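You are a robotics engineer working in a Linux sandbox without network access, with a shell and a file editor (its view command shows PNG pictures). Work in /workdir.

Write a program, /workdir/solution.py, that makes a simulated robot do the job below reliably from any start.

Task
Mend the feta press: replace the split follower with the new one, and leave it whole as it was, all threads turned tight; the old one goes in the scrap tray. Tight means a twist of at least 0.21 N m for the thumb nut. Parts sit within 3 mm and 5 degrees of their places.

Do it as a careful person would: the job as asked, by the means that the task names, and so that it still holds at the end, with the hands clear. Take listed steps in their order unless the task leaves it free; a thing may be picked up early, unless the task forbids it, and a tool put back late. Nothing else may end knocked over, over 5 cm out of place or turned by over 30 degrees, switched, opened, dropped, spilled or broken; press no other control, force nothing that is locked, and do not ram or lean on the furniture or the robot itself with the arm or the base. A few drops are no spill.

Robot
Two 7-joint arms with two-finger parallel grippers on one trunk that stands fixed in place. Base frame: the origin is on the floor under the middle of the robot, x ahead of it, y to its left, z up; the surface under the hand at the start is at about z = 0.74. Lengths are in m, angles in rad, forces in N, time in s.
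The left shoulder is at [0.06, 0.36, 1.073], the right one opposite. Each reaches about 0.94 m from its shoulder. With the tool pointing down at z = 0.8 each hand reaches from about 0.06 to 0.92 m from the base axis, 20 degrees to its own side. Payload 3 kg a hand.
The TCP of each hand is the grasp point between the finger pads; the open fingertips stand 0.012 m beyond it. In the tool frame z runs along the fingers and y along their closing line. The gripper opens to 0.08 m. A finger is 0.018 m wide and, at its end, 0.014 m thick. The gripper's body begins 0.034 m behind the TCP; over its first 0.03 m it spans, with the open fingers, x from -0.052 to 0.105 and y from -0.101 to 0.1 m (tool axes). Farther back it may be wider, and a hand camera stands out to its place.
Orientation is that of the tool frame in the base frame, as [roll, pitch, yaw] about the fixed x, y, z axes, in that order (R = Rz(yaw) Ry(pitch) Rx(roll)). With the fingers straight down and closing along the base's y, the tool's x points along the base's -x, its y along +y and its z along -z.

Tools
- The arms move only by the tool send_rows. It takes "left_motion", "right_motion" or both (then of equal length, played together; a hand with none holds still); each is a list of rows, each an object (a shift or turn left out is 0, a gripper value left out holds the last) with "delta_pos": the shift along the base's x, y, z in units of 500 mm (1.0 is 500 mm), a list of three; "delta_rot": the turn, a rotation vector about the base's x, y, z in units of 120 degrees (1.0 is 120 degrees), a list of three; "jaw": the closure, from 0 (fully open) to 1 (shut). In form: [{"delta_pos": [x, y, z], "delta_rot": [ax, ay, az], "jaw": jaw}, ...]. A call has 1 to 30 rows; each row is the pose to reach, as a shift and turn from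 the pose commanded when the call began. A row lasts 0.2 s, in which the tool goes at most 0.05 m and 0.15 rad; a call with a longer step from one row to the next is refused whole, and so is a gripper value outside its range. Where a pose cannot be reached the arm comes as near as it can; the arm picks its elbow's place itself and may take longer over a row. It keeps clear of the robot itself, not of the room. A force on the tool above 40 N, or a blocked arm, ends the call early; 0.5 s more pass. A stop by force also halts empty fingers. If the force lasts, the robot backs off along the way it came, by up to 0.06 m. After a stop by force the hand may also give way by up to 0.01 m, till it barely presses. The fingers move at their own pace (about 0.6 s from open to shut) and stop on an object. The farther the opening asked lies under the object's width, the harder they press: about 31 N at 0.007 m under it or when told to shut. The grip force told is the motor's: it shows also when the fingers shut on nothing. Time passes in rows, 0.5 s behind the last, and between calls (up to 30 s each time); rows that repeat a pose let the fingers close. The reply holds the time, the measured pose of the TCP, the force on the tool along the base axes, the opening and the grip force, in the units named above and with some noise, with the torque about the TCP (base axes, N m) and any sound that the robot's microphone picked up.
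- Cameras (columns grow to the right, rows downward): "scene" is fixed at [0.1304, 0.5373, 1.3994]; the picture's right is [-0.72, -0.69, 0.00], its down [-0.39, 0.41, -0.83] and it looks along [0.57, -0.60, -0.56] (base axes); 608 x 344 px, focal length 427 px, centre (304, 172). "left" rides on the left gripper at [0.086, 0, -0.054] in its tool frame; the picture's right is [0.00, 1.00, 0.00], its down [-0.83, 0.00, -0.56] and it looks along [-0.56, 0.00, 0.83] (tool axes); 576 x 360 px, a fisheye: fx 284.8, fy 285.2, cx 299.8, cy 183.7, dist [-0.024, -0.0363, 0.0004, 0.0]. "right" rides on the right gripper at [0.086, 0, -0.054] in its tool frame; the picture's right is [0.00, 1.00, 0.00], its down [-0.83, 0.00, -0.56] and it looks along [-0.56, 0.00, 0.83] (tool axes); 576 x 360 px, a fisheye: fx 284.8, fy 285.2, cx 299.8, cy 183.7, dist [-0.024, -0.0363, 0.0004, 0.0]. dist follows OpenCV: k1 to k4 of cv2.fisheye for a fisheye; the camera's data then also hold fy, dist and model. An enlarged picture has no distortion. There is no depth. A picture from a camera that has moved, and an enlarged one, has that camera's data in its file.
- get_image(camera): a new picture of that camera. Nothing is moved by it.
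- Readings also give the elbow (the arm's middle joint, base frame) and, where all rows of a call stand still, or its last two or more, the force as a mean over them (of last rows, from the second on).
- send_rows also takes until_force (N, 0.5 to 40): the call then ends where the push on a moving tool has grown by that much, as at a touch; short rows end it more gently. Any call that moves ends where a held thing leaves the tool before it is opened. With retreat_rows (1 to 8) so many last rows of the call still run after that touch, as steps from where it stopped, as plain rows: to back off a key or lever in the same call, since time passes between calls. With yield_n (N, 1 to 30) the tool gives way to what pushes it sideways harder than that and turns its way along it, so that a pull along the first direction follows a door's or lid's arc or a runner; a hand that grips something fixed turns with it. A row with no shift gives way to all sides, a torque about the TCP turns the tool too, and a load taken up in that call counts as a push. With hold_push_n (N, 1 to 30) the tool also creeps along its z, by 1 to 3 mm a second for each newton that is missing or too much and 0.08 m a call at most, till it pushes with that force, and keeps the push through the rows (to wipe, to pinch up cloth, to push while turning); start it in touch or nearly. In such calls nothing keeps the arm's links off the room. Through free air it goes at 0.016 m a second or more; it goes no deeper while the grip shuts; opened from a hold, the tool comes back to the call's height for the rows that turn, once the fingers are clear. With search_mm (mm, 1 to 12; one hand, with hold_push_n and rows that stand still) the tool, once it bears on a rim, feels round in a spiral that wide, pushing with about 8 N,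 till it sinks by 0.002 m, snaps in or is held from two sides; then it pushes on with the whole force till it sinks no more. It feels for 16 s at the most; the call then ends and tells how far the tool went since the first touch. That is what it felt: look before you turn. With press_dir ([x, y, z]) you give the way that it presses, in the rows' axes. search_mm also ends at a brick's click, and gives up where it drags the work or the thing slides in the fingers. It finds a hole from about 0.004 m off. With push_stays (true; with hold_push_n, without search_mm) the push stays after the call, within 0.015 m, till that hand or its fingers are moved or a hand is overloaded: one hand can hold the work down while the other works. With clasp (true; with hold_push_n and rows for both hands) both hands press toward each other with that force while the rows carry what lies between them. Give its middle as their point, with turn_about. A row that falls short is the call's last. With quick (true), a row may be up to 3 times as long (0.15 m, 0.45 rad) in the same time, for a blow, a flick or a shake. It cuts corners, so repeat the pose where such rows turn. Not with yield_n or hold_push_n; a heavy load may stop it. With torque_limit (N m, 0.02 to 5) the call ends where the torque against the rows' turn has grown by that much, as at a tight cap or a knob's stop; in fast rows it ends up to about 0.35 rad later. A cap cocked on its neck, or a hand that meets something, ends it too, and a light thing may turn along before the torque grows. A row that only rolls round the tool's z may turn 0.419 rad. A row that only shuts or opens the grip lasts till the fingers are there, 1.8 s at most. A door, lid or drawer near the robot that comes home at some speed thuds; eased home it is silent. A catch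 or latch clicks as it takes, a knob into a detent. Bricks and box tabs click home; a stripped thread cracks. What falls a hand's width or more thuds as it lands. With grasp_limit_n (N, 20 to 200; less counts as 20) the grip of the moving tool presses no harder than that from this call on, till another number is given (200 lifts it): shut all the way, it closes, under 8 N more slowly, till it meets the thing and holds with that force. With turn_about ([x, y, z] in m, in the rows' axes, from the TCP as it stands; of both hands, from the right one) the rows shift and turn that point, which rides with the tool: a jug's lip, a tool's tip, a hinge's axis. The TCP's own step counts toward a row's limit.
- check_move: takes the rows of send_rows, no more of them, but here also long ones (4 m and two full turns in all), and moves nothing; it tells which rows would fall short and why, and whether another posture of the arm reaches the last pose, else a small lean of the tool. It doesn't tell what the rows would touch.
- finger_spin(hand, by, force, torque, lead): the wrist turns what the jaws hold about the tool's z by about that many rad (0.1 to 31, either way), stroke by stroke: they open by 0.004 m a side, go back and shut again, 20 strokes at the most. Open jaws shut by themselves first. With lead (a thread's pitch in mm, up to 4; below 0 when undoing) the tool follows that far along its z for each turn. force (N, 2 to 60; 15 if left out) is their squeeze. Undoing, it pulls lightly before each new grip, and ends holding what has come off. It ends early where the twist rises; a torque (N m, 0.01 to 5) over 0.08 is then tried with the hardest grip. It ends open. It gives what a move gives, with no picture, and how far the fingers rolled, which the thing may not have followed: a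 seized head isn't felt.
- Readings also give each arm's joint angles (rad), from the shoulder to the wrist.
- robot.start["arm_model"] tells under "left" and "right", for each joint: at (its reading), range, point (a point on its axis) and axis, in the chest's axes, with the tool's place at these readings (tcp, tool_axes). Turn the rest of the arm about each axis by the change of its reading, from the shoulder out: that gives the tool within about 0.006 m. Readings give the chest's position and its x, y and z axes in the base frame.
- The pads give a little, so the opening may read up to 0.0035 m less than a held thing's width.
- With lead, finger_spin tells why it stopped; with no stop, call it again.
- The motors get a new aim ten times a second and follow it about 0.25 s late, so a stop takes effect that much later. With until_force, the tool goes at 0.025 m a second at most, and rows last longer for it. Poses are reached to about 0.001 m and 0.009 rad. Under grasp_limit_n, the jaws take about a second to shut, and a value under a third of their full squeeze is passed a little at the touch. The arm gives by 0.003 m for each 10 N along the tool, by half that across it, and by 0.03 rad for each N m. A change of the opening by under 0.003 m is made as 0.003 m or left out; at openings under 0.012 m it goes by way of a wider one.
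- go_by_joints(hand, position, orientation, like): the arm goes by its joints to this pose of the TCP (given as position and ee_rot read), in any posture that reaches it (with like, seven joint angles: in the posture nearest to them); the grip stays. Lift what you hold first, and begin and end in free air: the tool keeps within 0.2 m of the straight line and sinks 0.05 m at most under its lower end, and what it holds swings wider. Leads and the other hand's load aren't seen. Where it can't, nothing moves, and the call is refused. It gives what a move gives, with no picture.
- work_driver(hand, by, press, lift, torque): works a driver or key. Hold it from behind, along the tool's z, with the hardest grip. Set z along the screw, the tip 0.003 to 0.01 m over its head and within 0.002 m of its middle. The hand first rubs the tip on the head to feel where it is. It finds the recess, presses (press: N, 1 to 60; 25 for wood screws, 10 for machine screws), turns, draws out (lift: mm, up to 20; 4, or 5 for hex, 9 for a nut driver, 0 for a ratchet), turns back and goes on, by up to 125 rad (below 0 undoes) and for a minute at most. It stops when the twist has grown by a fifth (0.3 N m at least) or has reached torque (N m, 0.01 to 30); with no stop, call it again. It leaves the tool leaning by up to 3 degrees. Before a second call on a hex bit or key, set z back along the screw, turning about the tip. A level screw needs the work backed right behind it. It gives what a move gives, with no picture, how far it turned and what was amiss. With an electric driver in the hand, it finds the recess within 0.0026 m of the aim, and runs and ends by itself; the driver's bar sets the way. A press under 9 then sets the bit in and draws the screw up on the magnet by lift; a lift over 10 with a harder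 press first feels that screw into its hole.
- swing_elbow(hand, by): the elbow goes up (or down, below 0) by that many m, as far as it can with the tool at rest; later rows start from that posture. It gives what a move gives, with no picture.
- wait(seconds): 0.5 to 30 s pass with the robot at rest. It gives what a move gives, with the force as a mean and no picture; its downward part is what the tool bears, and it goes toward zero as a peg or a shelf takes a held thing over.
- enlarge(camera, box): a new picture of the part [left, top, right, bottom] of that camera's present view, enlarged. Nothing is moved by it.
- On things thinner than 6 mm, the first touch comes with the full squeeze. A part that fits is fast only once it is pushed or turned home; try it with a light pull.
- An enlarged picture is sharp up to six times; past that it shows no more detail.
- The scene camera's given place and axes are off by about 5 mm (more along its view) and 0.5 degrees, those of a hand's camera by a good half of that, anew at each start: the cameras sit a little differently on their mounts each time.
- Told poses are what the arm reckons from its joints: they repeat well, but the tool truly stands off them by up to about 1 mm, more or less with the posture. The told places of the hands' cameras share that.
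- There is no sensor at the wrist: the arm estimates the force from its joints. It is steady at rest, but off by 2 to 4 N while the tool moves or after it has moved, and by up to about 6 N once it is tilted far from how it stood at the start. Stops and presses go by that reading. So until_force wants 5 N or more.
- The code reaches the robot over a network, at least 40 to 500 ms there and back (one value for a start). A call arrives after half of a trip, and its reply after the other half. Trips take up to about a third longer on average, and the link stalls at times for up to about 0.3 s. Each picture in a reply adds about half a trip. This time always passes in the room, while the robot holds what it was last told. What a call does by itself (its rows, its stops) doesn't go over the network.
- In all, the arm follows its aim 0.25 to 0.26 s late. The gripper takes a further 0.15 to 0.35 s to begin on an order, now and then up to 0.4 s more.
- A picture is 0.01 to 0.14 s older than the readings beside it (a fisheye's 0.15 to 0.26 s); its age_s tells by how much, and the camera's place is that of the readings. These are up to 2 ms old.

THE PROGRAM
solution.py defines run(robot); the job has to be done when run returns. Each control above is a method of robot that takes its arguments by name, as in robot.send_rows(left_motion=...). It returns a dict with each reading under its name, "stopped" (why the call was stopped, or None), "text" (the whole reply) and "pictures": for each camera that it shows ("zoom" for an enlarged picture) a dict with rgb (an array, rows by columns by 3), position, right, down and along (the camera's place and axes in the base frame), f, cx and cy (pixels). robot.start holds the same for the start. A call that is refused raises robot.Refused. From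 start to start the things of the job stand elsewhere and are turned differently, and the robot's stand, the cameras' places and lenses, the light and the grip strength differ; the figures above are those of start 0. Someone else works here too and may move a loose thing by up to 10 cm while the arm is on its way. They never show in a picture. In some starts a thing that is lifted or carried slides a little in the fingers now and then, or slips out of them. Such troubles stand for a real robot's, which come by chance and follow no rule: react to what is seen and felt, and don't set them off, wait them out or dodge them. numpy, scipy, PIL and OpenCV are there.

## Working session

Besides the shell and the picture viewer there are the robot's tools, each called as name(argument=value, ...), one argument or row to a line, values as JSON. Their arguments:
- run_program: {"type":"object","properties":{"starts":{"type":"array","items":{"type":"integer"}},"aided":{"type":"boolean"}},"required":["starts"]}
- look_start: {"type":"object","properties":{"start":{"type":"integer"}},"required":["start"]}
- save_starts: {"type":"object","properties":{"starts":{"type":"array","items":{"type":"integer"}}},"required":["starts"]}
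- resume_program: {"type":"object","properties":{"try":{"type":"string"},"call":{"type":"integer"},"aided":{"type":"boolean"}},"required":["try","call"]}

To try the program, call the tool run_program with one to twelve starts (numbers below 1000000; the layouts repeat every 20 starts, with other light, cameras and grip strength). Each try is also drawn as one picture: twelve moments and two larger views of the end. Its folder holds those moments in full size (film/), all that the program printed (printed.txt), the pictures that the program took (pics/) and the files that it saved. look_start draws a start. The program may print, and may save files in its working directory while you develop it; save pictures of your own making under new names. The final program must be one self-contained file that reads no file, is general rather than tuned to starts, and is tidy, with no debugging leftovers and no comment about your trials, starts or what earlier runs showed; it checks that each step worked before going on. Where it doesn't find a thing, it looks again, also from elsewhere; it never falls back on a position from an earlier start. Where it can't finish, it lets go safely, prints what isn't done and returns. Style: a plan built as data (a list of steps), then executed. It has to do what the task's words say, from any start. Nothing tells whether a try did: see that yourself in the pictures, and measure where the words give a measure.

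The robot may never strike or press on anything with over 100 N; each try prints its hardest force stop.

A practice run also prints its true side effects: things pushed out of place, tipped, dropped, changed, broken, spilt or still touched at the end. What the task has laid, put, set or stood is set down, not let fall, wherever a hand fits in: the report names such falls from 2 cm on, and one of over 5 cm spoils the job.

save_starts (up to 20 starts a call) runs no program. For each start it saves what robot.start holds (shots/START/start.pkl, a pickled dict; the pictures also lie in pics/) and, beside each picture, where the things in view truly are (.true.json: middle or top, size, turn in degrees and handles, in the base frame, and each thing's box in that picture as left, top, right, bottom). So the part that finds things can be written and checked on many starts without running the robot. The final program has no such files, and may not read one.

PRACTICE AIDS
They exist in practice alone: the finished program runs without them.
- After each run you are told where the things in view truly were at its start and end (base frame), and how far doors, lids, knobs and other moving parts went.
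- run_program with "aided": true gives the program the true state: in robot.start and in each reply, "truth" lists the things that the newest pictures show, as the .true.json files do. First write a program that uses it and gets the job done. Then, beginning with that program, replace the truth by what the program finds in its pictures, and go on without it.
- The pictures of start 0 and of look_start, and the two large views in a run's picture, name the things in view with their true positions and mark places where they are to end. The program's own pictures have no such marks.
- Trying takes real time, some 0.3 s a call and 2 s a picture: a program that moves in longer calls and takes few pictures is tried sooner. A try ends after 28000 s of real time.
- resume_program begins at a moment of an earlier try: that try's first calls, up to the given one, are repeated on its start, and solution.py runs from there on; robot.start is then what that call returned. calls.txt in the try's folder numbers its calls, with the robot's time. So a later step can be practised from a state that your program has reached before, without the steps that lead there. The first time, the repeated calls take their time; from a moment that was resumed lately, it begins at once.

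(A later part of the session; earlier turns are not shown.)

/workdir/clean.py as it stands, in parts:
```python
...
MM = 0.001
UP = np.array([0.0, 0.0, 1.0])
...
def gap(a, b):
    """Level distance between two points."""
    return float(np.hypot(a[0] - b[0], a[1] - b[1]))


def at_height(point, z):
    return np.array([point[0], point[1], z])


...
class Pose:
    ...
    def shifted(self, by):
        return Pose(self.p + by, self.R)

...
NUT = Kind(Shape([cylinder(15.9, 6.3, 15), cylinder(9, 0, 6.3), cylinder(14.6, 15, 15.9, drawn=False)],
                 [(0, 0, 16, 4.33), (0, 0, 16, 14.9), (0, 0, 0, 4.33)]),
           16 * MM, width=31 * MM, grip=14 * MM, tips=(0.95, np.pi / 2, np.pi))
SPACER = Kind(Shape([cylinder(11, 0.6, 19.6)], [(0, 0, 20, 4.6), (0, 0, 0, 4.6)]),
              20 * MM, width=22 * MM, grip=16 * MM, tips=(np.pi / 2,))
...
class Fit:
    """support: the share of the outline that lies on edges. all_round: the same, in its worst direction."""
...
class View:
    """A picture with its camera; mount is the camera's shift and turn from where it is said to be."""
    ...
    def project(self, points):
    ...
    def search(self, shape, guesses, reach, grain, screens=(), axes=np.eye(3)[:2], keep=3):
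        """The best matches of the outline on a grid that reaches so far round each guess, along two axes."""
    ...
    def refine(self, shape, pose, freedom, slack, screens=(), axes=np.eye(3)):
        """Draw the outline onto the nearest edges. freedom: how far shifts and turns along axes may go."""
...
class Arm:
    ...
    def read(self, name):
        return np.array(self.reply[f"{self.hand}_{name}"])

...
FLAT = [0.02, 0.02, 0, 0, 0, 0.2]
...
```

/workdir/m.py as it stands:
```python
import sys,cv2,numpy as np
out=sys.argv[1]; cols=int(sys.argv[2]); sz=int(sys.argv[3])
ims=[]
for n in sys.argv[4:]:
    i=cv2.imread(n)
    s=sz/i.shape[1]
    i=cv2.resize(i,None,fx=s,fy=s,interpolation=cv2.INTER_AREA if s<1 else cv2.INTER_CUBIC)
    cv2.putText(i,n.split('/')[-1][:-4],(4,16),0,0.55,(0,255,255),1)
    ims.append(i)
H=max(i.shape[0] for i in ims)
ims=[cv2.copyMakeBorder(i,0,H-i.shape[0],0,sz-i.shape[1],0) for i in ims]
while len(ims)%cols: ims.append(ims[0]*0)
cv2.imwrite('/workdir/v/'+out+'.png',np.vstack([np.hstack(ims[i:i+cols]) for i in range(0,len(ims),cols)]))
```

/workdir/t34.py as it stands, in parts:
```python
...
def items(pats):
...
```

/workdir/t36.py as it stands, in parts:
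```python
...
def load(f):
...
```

```bash
cd /workdir; cat > t41.py <<'EOF'
import glob, json, sys, io, contextlib, numpy as np
from PIL import Image
from clean import *
with contextlib.redirect_stdout(io.StringIO()):
    from chk025 import D
for s,d in D.items():
    nuts={'L':np.array(d[10]),'R':np.array(d[11])}; out=[]
    for f in sorted(glob.glob(f'runs/025_start{s}/pics/*_zoom.png'))[-11:]:
        pic=json.load(open(f[:-3]+'json')); pic['rgb']=np.array(Image.open(f).convert('RGB')); v=View(pic)
        name=min(nuts,key=lambda k:np.linalg.norm(v.project(nuts[k][None])[0]-np.array(pic['rgb'].shape[1::-1])/2))
        g=Pose(nuts[name]-8*MM*UP)
        fits=[v.refine(NUT.shape,p,[.01,.01,.004,0,0,0],2*MM) for p in v.search(NUT.shape,[g],0.012,MM)]
        if not fits: continue
        n=max(fits,key=Fit.score); scr=[(NUT.shape,n.pose)]
        sp=max([v.refine(SPACER.shape,p,FLAT[:2]+[0]*4,1.5*MM,scr) for p in v.search(SPACER.shape,[n.pose.shifted(-20*MM*UP)],0.003,0.5*MM,scr)],key=Fit.score,default=None)
        if sp and sp.support>.6:
            e=(sp.pose.p-n.pose.p)[:2]*1000; out.append('%s%s(%.1f,%.1f)'%(f[-12:-9],name,*e))
    print(s,' '.join(out))
EOF
python3 t41.py; cat dev.py; ls runs
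```

```text
52 639L(0.2,-0.7) 641L(0.4,-0.6) 646L(0.5,-0.8) 697L(0.3,-0.6) 747L(0.7,-0.6) 798L(0.5,-0.5) 838L(-0.7,-0.8) 861R(1.3,-0.4) 863R(1.4,-0.4) 867R(1.3,-0.3) 886R(0.5,-0.5)
53 617L(-0.1,0.9) 619L(0.0,0.9) 622L(-0.1,0.8) 673L(0.8,0.9) 725L(1.4,0.6) 741L(1.2,1.0) 762R(1.0,0.0) 764R(1.0,0.0) 766R(1.1,0.0) 769R(1.1,0.2) 781R(1.1,0.1)
54 659L(-0.3,-0.9) 661L(0.3,-0.8) 666L(0.2,-0.7) 717L(0.1,-0.9) 768L(0.6,-0.9) 798L(0.6,-0.6) 821L(0.5,-0.7) 837R(-0.4,-0.6) 839R(-0.2,-0.6) 842R(-0.6,-0.5) 856R(-0.6,-0.4)
55 655L(0.1,-0.7) 706L(-0.0,-0.4) 756L(0.6,0.1) 760L(1.2,-0.6) 762L(1.4,-0.7) 767L(0.8,-0.2) 788R(-0.2,-0.5) 790R(-0.0,-0.5) 795R(-0.8,-0.3) 813R(-0.8,-0.3)
60 638L(-0.0,-0.2) 640L(0.4,-0.2) 643L(-0.4,-0.4) 694L(0.3,-0.3) 745L(0.9,-0.3) 796L(-0.0,0.2) 822L(-0.0,0.2) 842R(1.2,-0.5) 844R(1.4,-0.5) 848R(0.5,-0.2) 865R(0.5,0.0)
61 617L(-0.2,-0.7) 671L(0.4,-0.8) 722L(2.2,-1.9) 836R(3.3,2.2)
62 622L(-0.5,0.3) 624L(0.2,0.2) 627L(-0.4,-0.7) 678L(-0.6,-0.1) 729L(-0.1,0.3) 782L(-0.8,0.7) 802L(-1.0,0.7) 821R(-0.0,0.6) 823R(0.2,0.6) 826R(-0.5,0.7) 843R(-0.8,0.8)
63 680L(0.1,-0.9) 688L(0.0,-0.3) 690L(0.4,-0.3) 693L(0.6,-0.5) 744L(-0.4,-0.4) 796L(0.2,-0.2) 843L(-0.1,0.2) 862R(0.2,-0.5) 864R(0.3,-0.5) 867R(-0.5,-0.8) 884R(-0.7,-0.6)
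64 624L(-0.4,-1.2) 630L(-0.4,-0.9) 632L(-0.6,-1.0) 636L(-0.3,-1.3) 687L(-0.4,-0.5) 738L(-0.2,-0.9) 769L(-0.4,-0.7) 795R(1.3,-0.6) 799R(0.4,-0.3) 817R(0.2,-0.4)
65 666L(-0.3,-0.3) 670L(-0.2,-0.3) 722L(-0.1,-0.7) 773L(0.2,-1.0) 824L(-0.0,-0.9) 842R(1.0,-0.5) 847R(1.1,-0.5) 850R(0.6,-0.5) 873R(0.4,-0.6)
66 653L(-0.6,0.0) 661L(-0.5,-0.0) 664L(-0.7,0.1) 715L(-1.0,-0.0) 766L(-0.5,0.1) 815L(-2.1,0.3) 835R(-2.1,-0.4) 838R(-2.9,0.1) 858R(-2.8,0.1)
67 619L(0.1,0.1) 628L(0.1,-0.1) 630L(-0.1,-0.2) 633L(0.0,-0.3) 685L(0.7,0.2) 737L(0.9,-0.2) 783L(-0.3,-0.4) 804R(1.4,0.2) 806R(1.6,0.2) 809R(0.4,0.6) 831R(0.0,0.5)


# ================= development hooks
import pickle as _pk, time as _tm, traceback as _tb
_L=None; _N=[0]; _J=[None]; _TR=[None]
def _log(*a):
    global _L
    if _L is None: _L=open('log.txt','w')
    j=_J[0]; t=max(x.reply['time'] for x in j.arms.values()) if j else 0
    print('%6.1f'%t,*a,file=_L,flush=True)
def _r(v,k=1000,d=1): return np.round(np.asarray(v)*k,d).tolist()
def _draw(view,shape,pose,screens,name,text):
    im=view.picture['rgb'][:,:,::-1].copy()
    if pose is not None:
        for u in view.project(shape.outline(pose,view.eye,screens)[0]): cv2.circle(im,tuple(np.clip(u*16,-1e6,1e6).astype(int).tolist()),18,(0,0,255),-1,cv2.LINE_AA,4)
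    cv2.putText(im,text,(4,im.shape[0]-8),0,0.8,(0,255,0),2); cv2.imwrite(name+'.jpg',im,[1,80])
class _Rob:
    def __init__(s,r): s.r=r; s.start=r.start; s.Refused=r.Refused; s.n=0
    def __getattr__(s,k):
        def f(**kw):
            s.n+=1; o=getattr(s.r,k)(**kw)
            if o.get('truth'): _TR[0]=o['truth']
            h=[l for l in o['text'].split('\n') if 'heard' in l]
            if h: _log('   HEARD',h)
            return o
        return f
_init=Job.__init__
def _ji(s,robot): _init(s,_Rob(robot)); _J[0]=s
Job.__init__=_ji
_send=Arm.send
def _s(s,steps,opening=None,**kw):
    st=_send(s,steps,opening,**kw); t=s.tool
    _log('  #%d'%s.robot.n,s.hand[0],'n%d'%len(steps),'' if opening is None else 'o%.0f'%(opening*1000),_r(t.p),'y%.2f'%s.yaw,'e',_r(t.p-s.aim.p),'F',s.read('force').tolist(),'Tz',s.read('wrist_torque')[2],'w%.1f'%(s.opening*1000),'j7 %.2f'%s.read('joint angles')[6],('STOP '+st[:150]) if st else '')
    return st
Arm.send=_s
_ref=View.refine; _last=[]
def _rf(v,shape,pose,freedom,slack,screens=(),axes=np.eye(3)):
    f=_ref(v,shape,pose,freedom,slack,screens,axes); _last.append((v,shape,f,screens)); return f
View.refine=_rf
_lc=Arm.look_closely; _lk=Arm.look; _V=[None]
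def _lc2(s,*a): _V[0]=_lc(s,*a); return _V[0]
def _lk2(s): _V[0]=_lk(s); _V.append(_V[0]); return _V[0]
Arm.look_closely=_lc2; Arm.look=_lk2
_NAMES={'nut':'thumb nut','spacer':'nylon spacer','hoop':'cheese hoop','press':'press base','board':'press board'}
def _truth(thing,p):
    if not _TR[0]: return ''
    n=_NAMES.get(thing.name.split()[-1],thing.name); c=[t for t in _TR[0] if t['name']==n and 'centre' in t]
    if not c: return ''
    t=min(c,key=lambda t:gap(t['centre'],p)); return 'TRUE d%s tilt %s'%(_r(p-np.array(t['centre'])),t['tilt'])
def _dump(name,view,arm,thing,sc,**kw):
    _pk.dump(dict(pic=view.picture,mount=arm.mount,tool=(arm.tool.p,arm.tool.R),opening=arm.opening,thing=thing.name,truth=_TR[0],
        things={t.name:(t.pose.p,t.pose.R,t.seated) for t in [sc.board,sc.base,sc.tray,sc.hoop,*sc.studs.values(),*sc.parts.values()] if t.pose is not None},**kw),open(name+'.pkl','wb'))
_me=Scene.measure
def _m(s,arm,thing,guesses,*a,**k):
    _last.clear(); r=_me(s,arm,thing,guesses,*a,**k); _N[0]+=1; name='%03d_%s_%s'%(_N[0],arm.hand[0],thing.name.replace(' ','_'))
    if not _last:
        _log(' GAUGE',name,'nothing')
        if _V[0] is not None: _draw(_V[0],None,None,(),name+'_X','none')
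        return r
    v,sh,f,scr=max(_last,key=lambda x:x[2].score())
    _log(' GAUGE',name,'OK' if r else 'FAIL','%.2f/%.2f w%.2f'%(f.support,f.all_round,v.warmth(sh,f.pose)),_r(f.pose.p),'d',_r(f.pose.p-guesses[0].p),'yaw %.1f tilt %.1f'%(np.degrees(f.pose.yaw),np.degrees(f.pose.tilt)),
         ('grip %s'%_r(arm.tool.inverse()(f.pose.p))) if arm.held is thing else '',_truth(thing,f.pose(thing.kind.height/2*UP)))
    _draw(v,sh,f.pose,scr,name+('' if r else '_X'),'%.2f'%f.support)
    if f.support<0.6: _dump(name,v,arm,thing,s,guess=(guesses[0].p,guesses[0].R))
    return r
Scene.measure=_m
_se=Scene.seek
def _sk(s,arm,thing,centre,*a,**k):
    _N[0]+=1; name='%03d_%s_seek_%s'%(_N[0],arm.hand[0],thing.name.replace(' ','_')); t0=_tm.process_time()
    r=_se(s,arm,thing,centre,*a,**k); v=_V.pop()
    _log(' SEEK',name,r,_r(thing.pose.p) if r else '','cpu %.1f'%(_tm.process_time()-t0))
    _draw(v,s.shape_of(thing),thing.pose if r else None,(),name,str(r)); _dump(name,v,arm,thing,s,centre=centre)
    return r
Scene.seek=_sk
_ca=Arm.calibrate
def _c(s,*a): r=_ca(s,*a); _log(' MOUNT',s.hand,_r(s.mount),_r(r)); return r
Arm.calibrate=_c
_wr=Job.wring
def _w(s,arm):
    r=_wr(s,arm); g=arm.robot.get_image(camera=arm.hand).get('truth') if r else None
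    _log(' WRING %.2f'%r,[(t['centre'],t['yaw']) for t in (g or []) if t['name'] in('thumb nut','press base')])
    if r: print('wring %.2f'%r)
    return r
Job.wring=_w
_sy=Arm.steady
def _y(s,n): r=_sy(s,n); _log('   steady',n,'%.2f'%r); return r
Arm.steady=_y
_at=attempt
def attempt(robot,action,*a):
    _log('STEP',action.__name__,*a[1:])
    def act(*b):
        try: return action(*b)
        except Exception as e: _log('TROUBLE',repr(e)[:300], '' if isinstance(e,Trouble) else _tb.format_exc()); raise
    return _at(robot,act,*a)
_un=Arm.unwind
def _u(s,t): _un(s,t); _log(' UNWIND',_r(s.tool.p),s.read('joint angles').tolist())
Arm.unwind=_u
_mb=Job.measure_base
def _mb2(s,arm,*a):
    _mb(s,arm,*a); _log(' BASE',_r(s.scene.base.pose.p),'yaw %.1f'%np.degrees(s.scene.base.pose.yaw),_truth(s.scene.base,s.scene.base.pose.p))
Job.measure_base=_mb2
_nu=Job.nudge
def _nu2(s,arm,f,m,h):
    _log(' NUDGE',_r(m),_r(h)); print('nudge',_r(m[:2]),_r(h[:2])); _nu(s,arm,f,m,h)
Job.nudge=_nu2
002_start0
003_start0
004_start0
005_start0
006_start0
007_start1
008_start12
008_start15
008_start18
008_start2
009_start1
009_start12
009_start15
009_start18
009_start2
009_start3
010_start12
010_start15
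010_start18
010_start2
010_start4
010_start5
010_start6
010_start7
011_start1
011_start12
011_start15
011_start2
012_start0
012_start1
012_start10
012_start11
012_start13
012_start14
012_start16
012_start17
012_start19
012_start3
012_start8
012_start9
013_start0
013_start1
013_start10
013_start17
013_start19
013_start3
013_start8
013_start9
014_start22
014_start24
014_start25
014_start26
014_start27
014_start32
014_start33
014_start35
014_start38
014_start40
014_start41
014_start43
015_start41
016_start100
016_start101
016_start102
016_start103
016_start104
016_start105
016_start106
016_start107
016_start108
016_start109
017_start110
017_start111
017_start112
017_start113
017_start114
017_start115
017_start116
017_start117
017_start118
017_start119
017_start120
017_start121
018_start44
018_start45
018_start46
018_start47
018_start48
018_start49
018_start50
018_start51
018_start56
018_start57
018_start58
018_start59
019_start122
019_start123
019_start124
019_start125
019_start126
019_start127
019_start128
019_start129
019_start130
019_start131
019_start132
019_start133
020_start0
021_start0
023_start125
024_start134
024_start135
024_start136
024_start137
024_start138
024_start139
024_start140
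024_start141
024_start142
024_start143
024_start144
024_start145
025_start52
025_start53
025_start54
025_start55
025_start60
025_start61
025_start62
025_start63
025_start64
025_start65
025_start66
025_start67
```

```bash
cd /workdir; P=runs/025_start66/pics; python3 m.py a 4 400 $P/664_zoom.png $P/715_zoom.png $P/766_zoom.png $P/815_zoom.png $P/833_zoom.png $P/835_zoom.png $P/838_zoom.png $P/858_zoom.png; awk '$1>=600' runs/025_start66/calls.txt | awk '{printf "%s ", substr($4,1,1)} END {print ""}'; ls $P | grep png | awk -F_ '$1>380' | tr '\n' ' '
```

```text
s s s s s e s e s s e w w w s s s s s s s s s s s s s s s s s s s s s s s s s s s s s s s s s s s s s s s s s s w w w s e w w w s s s s s s s s s s s s s s s s s s s s s s s s s s s s s s s s s s s s s s s s s s w w w s e w w w s s s s s s s s s s s s s s s s s s s s s s s s s s s s s s s s s s s s s s s s s w w w s e s w w w s s s s w w w s s s s s e s e s s e s w w w s s s s s s s s s s s w w w s e w w w s s s s s s s s s w w w s s s 
382_zoom.png 383_zoom.png 388_zoom.png 391_zoom.png 394_zoom.png 400_zoom.png 401_zoom.png 406_zoom.png 408_zoom.png 412_zoom.png 415_zoom.png 416_zoom.png 424_zoom.png 425_zoom.png 430_zoom.png 432_zoom.png 433_zoom.png 434_zoom.png 437_zoom.png 439_zoom.png 440_zoom.png 441_zoom.png 444_zoom.png 446_zoom.png 452_zoom.png 455_zoom.png 457_zoom.png 458_zoom.png 466_zoom.png 470_zoom.png 473_zoom.png 477_zoom.png 481_zoom.png 482_zoom.png 488_zoom.png 493_zoom.png 495_zoom.png 500_zoom.png 504_zoom.png 505_zoom.png 513_zoom.png 517_zoom.png 519_zoom.png 525_zoom.png 530_zoom.png 531_zoom.png 537_zoom.png 539_zoom.png 541_zoom.png 545_zoom.png 549_zoom.png 555_zoom.png 561_zoom.png 565_zoom.png 569_zoom.png 573_zoom.png 577_zoom.png 581_zoom.png 587_zoom.png 595_zoom.png 597_zoom.png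 601_zoom.png 605_zoom.png 606_zoom.png 611_zoom.png 613_zoom.png 616_zoom.png 619_zoom.png 624_zoom.png 628_zoom.png 632_zoom.png 636_zoom.png 640_zoom.png 645_zoom.png 649_zoom.png 653_zoom.png 659_zoom.png 661_zoom.png 664_zoom.png 715_zoom.png 766_zoom.png 815_zoom.png 833_zoom.png 835_zoom.png 838_zoom.png 858_zoom.png 
```

View /workdir/v/a.png

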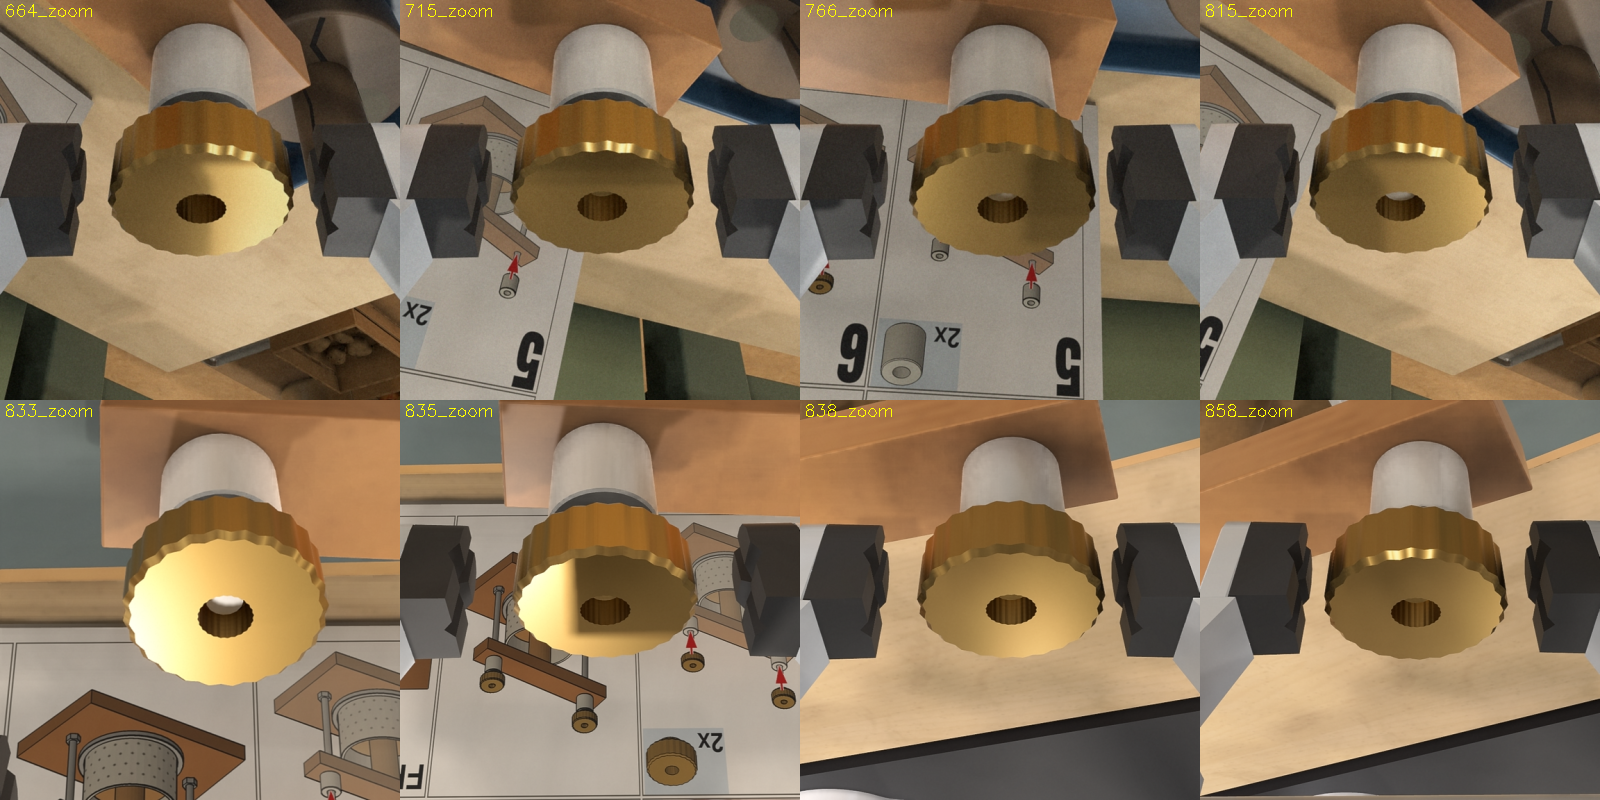

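```bash
cd /workdir; cat > t42.py <<'EOF'
import glob, json, sys, os, numpy as np
from PIL import Image
from clean import *
def meas(f):
    pic=json.load(open(f[:-3]+'json')); pic['rgb']=np.array(Image.open(f).convert('RGB')); v=View(pic)
    h,w=pic['rgb'].shape[:2]; ray=v.camera.R@[(w/2-pic['cx'])/pic['f'],(h/2-pic['cy'])/pic['f'],1]
    c=v.eye+ray*(0.904-v.eye[2])/ray[2]; g=Pose(at_height(c,0.895))
    fits=[v.refine(NUT.shape,p,[.01,.01,.004,0,0,0],2*MM) for p in v.search(NUT.shape,[g],0.012,MM)]
    if not fits: return None
    n=max(fits,key=Fit.score); scr=[(NUT.shape,n.pose)]
    sp=max([v.refine(SPACER.shape,p,FLAT[:2]+[0]*4,1.5*MM,scr) for p in v.search(SPACER.shape,[n.pose.shifted(-20*MM*UP)],0.003,0.5*MM,scr)],key=Fit.score,default=None)
    if sp and sp.support>.6 and n.support>.6: return n.pose.p,(sp.pose.p-n.pose.p)[:2]*1000
if __name__=='__main__':
  for r in sorted(glob.glob('runs/01[2-9]_*')+glob.glob('runs/02[45]_*')):
    if not os.path.exists(r+'/printed.txt') or 'The press has its new' not in open(r+'/printed.txt').read(): continue
    fs=sorted(glob.glob(r+'/pics/*_zoom.png'),key=lambda f:int(os.path.basename(f).split('_')[0]))[-8:]
    if not fs: print(r,'no pics'); continue
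    ms=[m for m in map(meas,fs) if m]
    if not ms: print(r,'none'); continue
    R=[e for p,e in ms if gap(p,ms[-1][0])<.05]; L=[e for p,e in ms if gap(p,ms[-1][0])>=.05]
    print(r[5:],'last %.1f'%np.linalg.norm(R[-1]),'R',' '.join('(%.1f,%.1f)'%tuple(e) for e in R),'| L',' '.join('(%.1f,%.1f)'%tuple(e) for e in L[-2:]),flush=True)
EOF
time python3 t42.py
```

```text
012_start11 last 0.7 R (0.9,-0.8) (0.1,-0.7) (0.1,-0.7) | L (0.9,0.1) (1.0,0.0)
012_start13 last 0.7 R (0.1,-0.8) (0.4,-0.8) (0.3,-0.7) | L (0.7,-0.6) (1.2,-0.6)
012_start14 last 1.0 R (-0.1,0.4) (-0.0,0.4) (-0.6,0.8) (-0.6,0.7) (-0.6,0.8) | L (0.5,0.8) (1.5,0.5)
012_start16 last 1.6 R (1.0,-0.1) (1.0,-0.1) (1.4,0.0) (1.7,-0.1) (1.6,0.1) | L 
012_start19 last 1.4 R (0.3,0.8) (0.4,0.8) (-0.8,0.6) (-0.8,0.6) (-0.9,0.8) (-0.9,0.5) (-1.0,0.6) (-1.0,0.9) | L 
012_start8 last 0.5 R (0.2,-0.3) (0.3,-0.3) (-0.6,0.1) (-0.1,0.2) (0.4,0.4) | L (0.8,1.1) (1.0,0.7)
012_start9 last 1.5 R (1.1,0.7) (1.3,0.8) (-0.0,1.1) (-1.1,1.1) | L (-0.3,0.7) (-0.5,0.1)
013_start10 last 0.6 R (0.9,-0.3) (1.0,-0.3) (0.7,-0.0) (0.6,-0.0) | L (0.4,0.2) (0.2,0.3)
013_start19 last 1.3 R (1.5,0.4) (1.8,0.5) (0.5,0.8) (-0.7,1.1) | L (-0.7,1.2) (-1.2,1.2)
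013_start8 last 0.9 R (0.1,-0.8) (0.3,-0.8) (-0.9,-0.4) | L (0.9,-0.2) (0.5,-0.1)
013_start9 last 1.6 R (-0.2,-0.3) (-0.1,-0.3) (-1.3,-0.1) (-1.6,0.1) | L (0.0,0.0) (-0.3,0.3)
014_start22 last 1.0 R (0.4,0.6) (0.4,0.6) (-0.8,0.5) (-0.7,0.6) | L (-0.3,0.8) (-0.3,0.8)
014_start24 last 0.9 R (0.9,-0.6) (-0.1,-1.0) (-0.1,-0.9) | L (0.9,-1.0) (1.5,-0.4)
014_start25 last 1.0 R (0.7,0.8) (0.8,0.8) (0.2,0.5) (-1.0,0.1) | L (-0.7,0.7) (-1.2,0.3)
014_start26 last 0.1 R (0.2,0.0) (0.3,0.1) (-0.1,0.0) | L (1.2,-0.2) (1.3,0.3)
014_start27 last 0.8 R (1.5,0.4) (0.9,0.6) (0.6,0.5) | L (-0.3,-0.0) (-0.8,-0.3)
014_start32 last 1.0 R (1.0,0.6) (1.0,0.6) (0.7,0.7) (-0.8,0.5) | L (-0.9,0.5) (-1.1,0.4)
014_start33 last 1.1 R (0.3,0.9) (0.5,0.9) (0.3,1.2) (-0.5,1.0) (-0.6,1.0) | L (-0.0,0.6) (-0.6,0.4)
014_start35 last 1.6 R (1.5,-0.0) (1.6,-0.1) | L (0.7,0.5) (-1.6,0.7)
014_start38 last 1.3 R (-0.8,0.4) (-0.8,0.4) (-0.6,0.4) (-1.1,0.8) (-1.0,0.8) (-0.9,0.9) | L (0.5,-0.0) (1.5,-0.3)
014_start40 last 0.9 R (0.4,-0.8) (0.6,-0.7) (-0.2,-0.7) (-0.7,-0.5) | L (-0.6,-0.4) (-0.4,-0.4)
014_start43 last 0.6 R (0.9,0.6) (1.0,0.6) (0.5,0.5) (-0.1,0.6) | L (0.4,0.1) (-0.7,0.7)
015_start41 last 0.7 R (1.1,0.1) (1.4,0.2) (1.0,0.3) (-0.4,0.5) | L (-0.5,0.0) (-0.9,-0.0)
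016_start100 last 4.3 R (-4.3,-0.2) | L 
016_start101 last 4.3 R (-4.3,0.0) | L (-3.7,0.3)
017_start110 last 1.6 R (-1.1,-0.5) (-1.3,-0.6) (-1.4,-0.6) | L 
017_start111 last 1.5 R (-0.3,0.7) (-0.1,0.7) (-0.7,0.6) (-1.3,0.7) | L (0.1,0.5) (-0.1,0.8)
017_start112 last 0.7 R (1.0,0.4) (1.1,0.3) (0.9,1.0) (0.2,0.7) | L (-1.0,0.3) (-1.0,0.3)
017_start115 last 0.8 R (0.6,0.8) (0.8,0.8) (-0.1,0.8) | L 
017_start116 last 0.6 R (1.1,-0.4) (1.3,-0.4) (0.3,-0.2) (-0.5,0.2) (-0.5,0.3) | L (-0.7,0.2) (-0.9,0.1)
017_start117 last 1.0 R (0.9,-0.0) (1.1,0.0) (1.0,0.2) (1.0,0.1) | L (0.1,-0.8) (0.0,-0.4)
017_start118 last 0.5 R (0.5,0.1) (0.6,0.2) (-0.5,0.1) | L (-0.4,-0.1) (-0.8,0.3)
017_start120 last 0.5 R (1.0,-0.8) (1.1,-0.8) (0.2,-0.5) (0.2,-0.4) | L (0.6,-0.4) (0.5,-0.1)
017_start121 last 0.7 R (-0.2,0.4) (-0.2,0.3) (-0.4,0.7) (-0.2,0.6) | L (1.7,0.6) (1.3,0.8)
018_start44 last 0.8 R (0.9,0.8) (1.1,0.8) (0.3,0.8) (0.2,0.8) | L (-0.4,-0.0) (-0.5,0.1)
018_start45 last 0.2 R (1.1,-0.2) (0.1,0.1) (0.1,0.2) | L (1.5,0.3) (1.6,0.7)
018_start46 last 1.4 R (1.4,0.1) (1.4,0.0) (1.4,0.1) (0.6,-0.0) (-1.4,0.0) | L (-0.1,0.2) (-0.8,0.0)
018_start47 last 0.2 R (0.6,-0.3) (0.7,-0.3) (0.2,0.0) (-0.0,0.2) | L (0.9,-0.3) (1.4,0.2)
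018_start48 last 1.5 R (-0.9,-0.4) (-1.0,-0.4) (-1.8,-0.3) (-1.5,0.1) | L (-1.5,-0.5) (-1.4,-0.5)
018_start49 last 0.5 R (1.6,-0.0) (1.6,-0.0) (1.7,0.0) (0.4,-0.4) (-0.0,-0.5) | L (0.0,-0.8) (-0.8,-0.5)
018_start50 last 1.9 R (-0.9,0.9) (-0.8,0.9) (-1.9,0.7) (-1.8,0.4) | L (-1.2,0.9) (-1.5,0.4)
018_start51 last 0.8 R (0.6,0.0) (0.8,0.1) (-0.6,0.5) (-0.5,0.6) | L (1.6,-0.6) (1.7,-0.1)
018_start56 last 0.9 R (1.2,0.1) (1.3,0.2) (0.3,0.9) (0.1,0.9) | L (-0.7,0.3) (-0.7,0.1)
018_start57 last 0.9 R (1.3,0.5) (1.5,0.7) (0.8,0.6) | L (0.6,0.6) (1.3,0.4)
018_start58 last 1.1 R (0.9,-0.5) | L (0.2,-0.2) (0.4,0.2)
018_start59 last 0.7 R (1.4,-0.8) (0.1,-0.8) (-0.2,-0.7) | L (-1.5,-0.5) (-1.7,-0.3)
019_start122 last 0.3 R (0.0,-0.2) (0.2,-0.2) (-0.2,-0.3) (-0.3,-0.2) | L (-0.3,-0.3) (-0.5,-0.3)
019_start124 last 0.3 R (0.9,-0.3) (1.1,-0.2) (0.3,-0.1) (-0.1,-0.2) | L (-0.5,-0.1) (-0.7,-0.1)
019_start128 last 0.6 R (0.6,0.2) (0.6,0.2) (-0.1,0.5) (-0.1,0.6) | L (0.2,0.2) (0.2,0.4)
019_start129 last 1.2 R (0.4,-0.1) (0.4,-0.1) (-0.0,-0.0) (-1.2,-0.2) | L (-0.1,-0.7) (-0.6,-0.5)
019_start130 last 0.9 R (0.7,-0.6) | L (0.9,-0.6)
019_start133 last 0.9 R (0.2,-0.9) (0.2,-0.8) (0.4,-0.8) (0.4,-0.7) (0.5,-0.8) | L (1.2,-0.6) (1.2,-0.4)
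024_start134 last 0.7 R (0.7,-0.4) (0.9,-0.4) (-0.8,-0.0) (-0.7,0.0) | L (-0.0,-0.4) (1.5,-0.3)
024_start143 last 1.3 R (0.6,-0.7) (0.7,-0.7) (0.9,-0.7) (-0.0,-0.2) (-1.3,0.2) | L (-0.8,0.9) (-1.0,0.9)
025_start52 last 0.7 R (1.3,-0.4) (1.4,-0.4) (1.3,-0.3) (0.5,-0.5) | L (0.5,-0.5) (-0.7,-0.7)
025_start53 last 1.1 R (1.0,0.0) (1.0,0.0) (1.1,0.0) (1.1,0.2) (1.1,0.1) | L (1.4,0.6) (1.2,1.0)
025_start54 last 0.7 R (-0.4,-0.6) (-0.2,-0.6) (-0.6,-0.5) (-0.6,-0.4) | L (0.6,-0.6) (0.5,-0.7)
025_start55 last 0.8 R (-0.2,-0.5) (-0.0,-0.5) (-0.8,-0.3) (-0.8,-0.3) | L (1.4,-0.7) (0.8,-0.2)
025_start60 last 0.5 R (1.2,-0.5) (1.4,-0.5) (0.5,-0.2) (0.5,0.0) | L (0.0,0.2) (-0.0,0.2)
runs/025_start61 none
025_start62 last 1.1 R (-0.0,0.6) (0.1,0.6) (-0.5,0.7) (-0.8,0.8) | L (-0.8,0.7) (-1.0,0.7)
025_start63 last 0.9 R (0.2,-0.5) (0.3,-0.5) (-0.5,-0.8) (-0.7,-0.6) | L (0.2,-0.2) (-0.2,0.2)
025_start64 last 0.4 R (1.3,-0.5) (0.4,-0.3) (0.2,-0.4) | L (-0.2,-0.9) (-0.4,-0.7)
025_start65 last 0.7 R (1.0,-0.5) (1.1,-0.5) (0.6,-0.5) (0.4,-0.6) | L (0.2,-1.0) (-0.0,-0.9)
025_start66 last 2.8 R (-2.1,-0.4) (-2.9,0.1) (-2.8,0.1) | L (-0.5,0.1) (-2.1,0.3)
025_start67 last 0.5 R (1.4,0.2) (1.6,0.2) (0.4,0.6) (0.1,0.5) | L (0.9,-0.2) (-0.2,-0.4)
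real	1m40.828s
user	1m32.878s
sys	0m7.082s
```

```bash
cd /workdir; for s in 100 101; do echo == $s; cat runs/016_start$s/printed.txt; grep "STEP\|TROUBLE\|DROP\|HEARD\|WRING\|NUDGE" runs/016_start$s/log.txt | cut -c1-220 | tail -32; done; python3 m.py a 4 400 $(ls runs/016_start100/pics/*_zoom.png | sort -t/ -k4 -n | tail -8) $(ls runs/016_start101/pics/*_zoom.png | sort -t/ -k4 -n | tail -8)
```

```text
== 100
DROP left spacer [522.0, 95.0, 959.0]
Trouble: the left spacer has slipped from the left hand
DROP crossbar [457.0, -38.0, 900.0]
Trouble: the crossbar has slipped from the right hand
DROP new follower [684.0, -253.0, 929.0]
Trouble: the new follower has slipped from the right hand
DROP left nut [461.0, 204.0, 796.0]
Trouble: the left nut has slipped from the left hand
The press has its new follower and is tight again; the split one is in the scrap tray.
  81.2 STEP take_off left nut
 215.2 STEP take_off right nut
 352.2 STEP take_off right spacer
 380.3 STEP take_off left spacer
 406.3 DROP left spacer [521.5, 94.9, 959.0]
 406.3    HEARD ['heard: thud']
 410.2 TROUBLE Trouble('the left spacer has slipped from the left hand') 
 410.2 STEP recover
 454.8 STEP take_off left spacer
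 454.8 STEP take_off crossbar
 479.7 DROP crossbar [456.7, -37.8, 899.7]
 479.7    HEARD ['heard: thud']
 483.2 TROUBLE Trouble('the crossbar has slipped from the right hand') 
 483.2 STEP recover
 531.0 STEP take_off crossbar
 531.0 STEP scrap split follower
 573.2 STEP put_on new follower
 592.4 DROP new follower [683.7, -253.4, 929.3]
 592.4    HEARD ['heard: thud']
 596.0 TROUBLE Trouble('the new follower has slipped from the right hand') 
 596.0 STEP recover
 637.8 STEP put_on new follower
 695.2 STEP put_on crossbar
 730.1 STEP put_on left spacer
 765.0 STEP put_on right spacer
 799.8 STEP put_on right nut
 827.5 STEP put_on left nut
 844.8 DROP left nut [461.3, 204.2, 796.4]
 848.6 TROUBLE Trouble('the left nut has slipped from the left hand') 
 848.6 STEP recover
 905.8 STEP put_on left nut
 927.7 STEP withdraw
== 101
DROP crossbar [380.0, 140.0, 926.0]
Trouble: the crossbar has slipped from the left hand
DROP new follower [575.0, -156.0, 1006.0]
Trouble: the new follower has slipped from the right hand
The press has its new follower and is tight again; the split one is in the scrap tray.
   0.0 STEP survey
   3.8 STEP calibrate right
  49.3 STEP calibrate left
  78.2 STEP take_off left nut
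 207.8 STEP take_off right nut
 342.1 STEP take_off right spacer
 368.0 STEP take_off left spacer
 393.7 STEP take_off crossbar
 414.7 DROP crossbar [380.1, 140.4, 925.9]
 414.7    HEARD ['heard: thud']
 418.5 TROUBLE Trouble('the crossbar has slipped from the left hand') 
 418.5 STEP recover
 459.9 STEP take_off crossbar
 459.9 STEP scrap split follower
 490.0 STEP put_on new follower
 509.3 DROP new follower [574.6, -156.3, 1005.8]
 509.3    HEARD ['heard: thud']
 512.8 TROUBLE Trouble('the new follower has slipped from the right hand') 
 512.8 STEP recover
 552.6 STEP put_on new follower
 588.4 STEP put_on crossbar
 646.1 STEP put_on left spacer
 675.5 STEP put_on right spacer
 706.0 STEP put_on right nut
 731.6 STEP put_on left nut
 757.0 STEP withdraw
```

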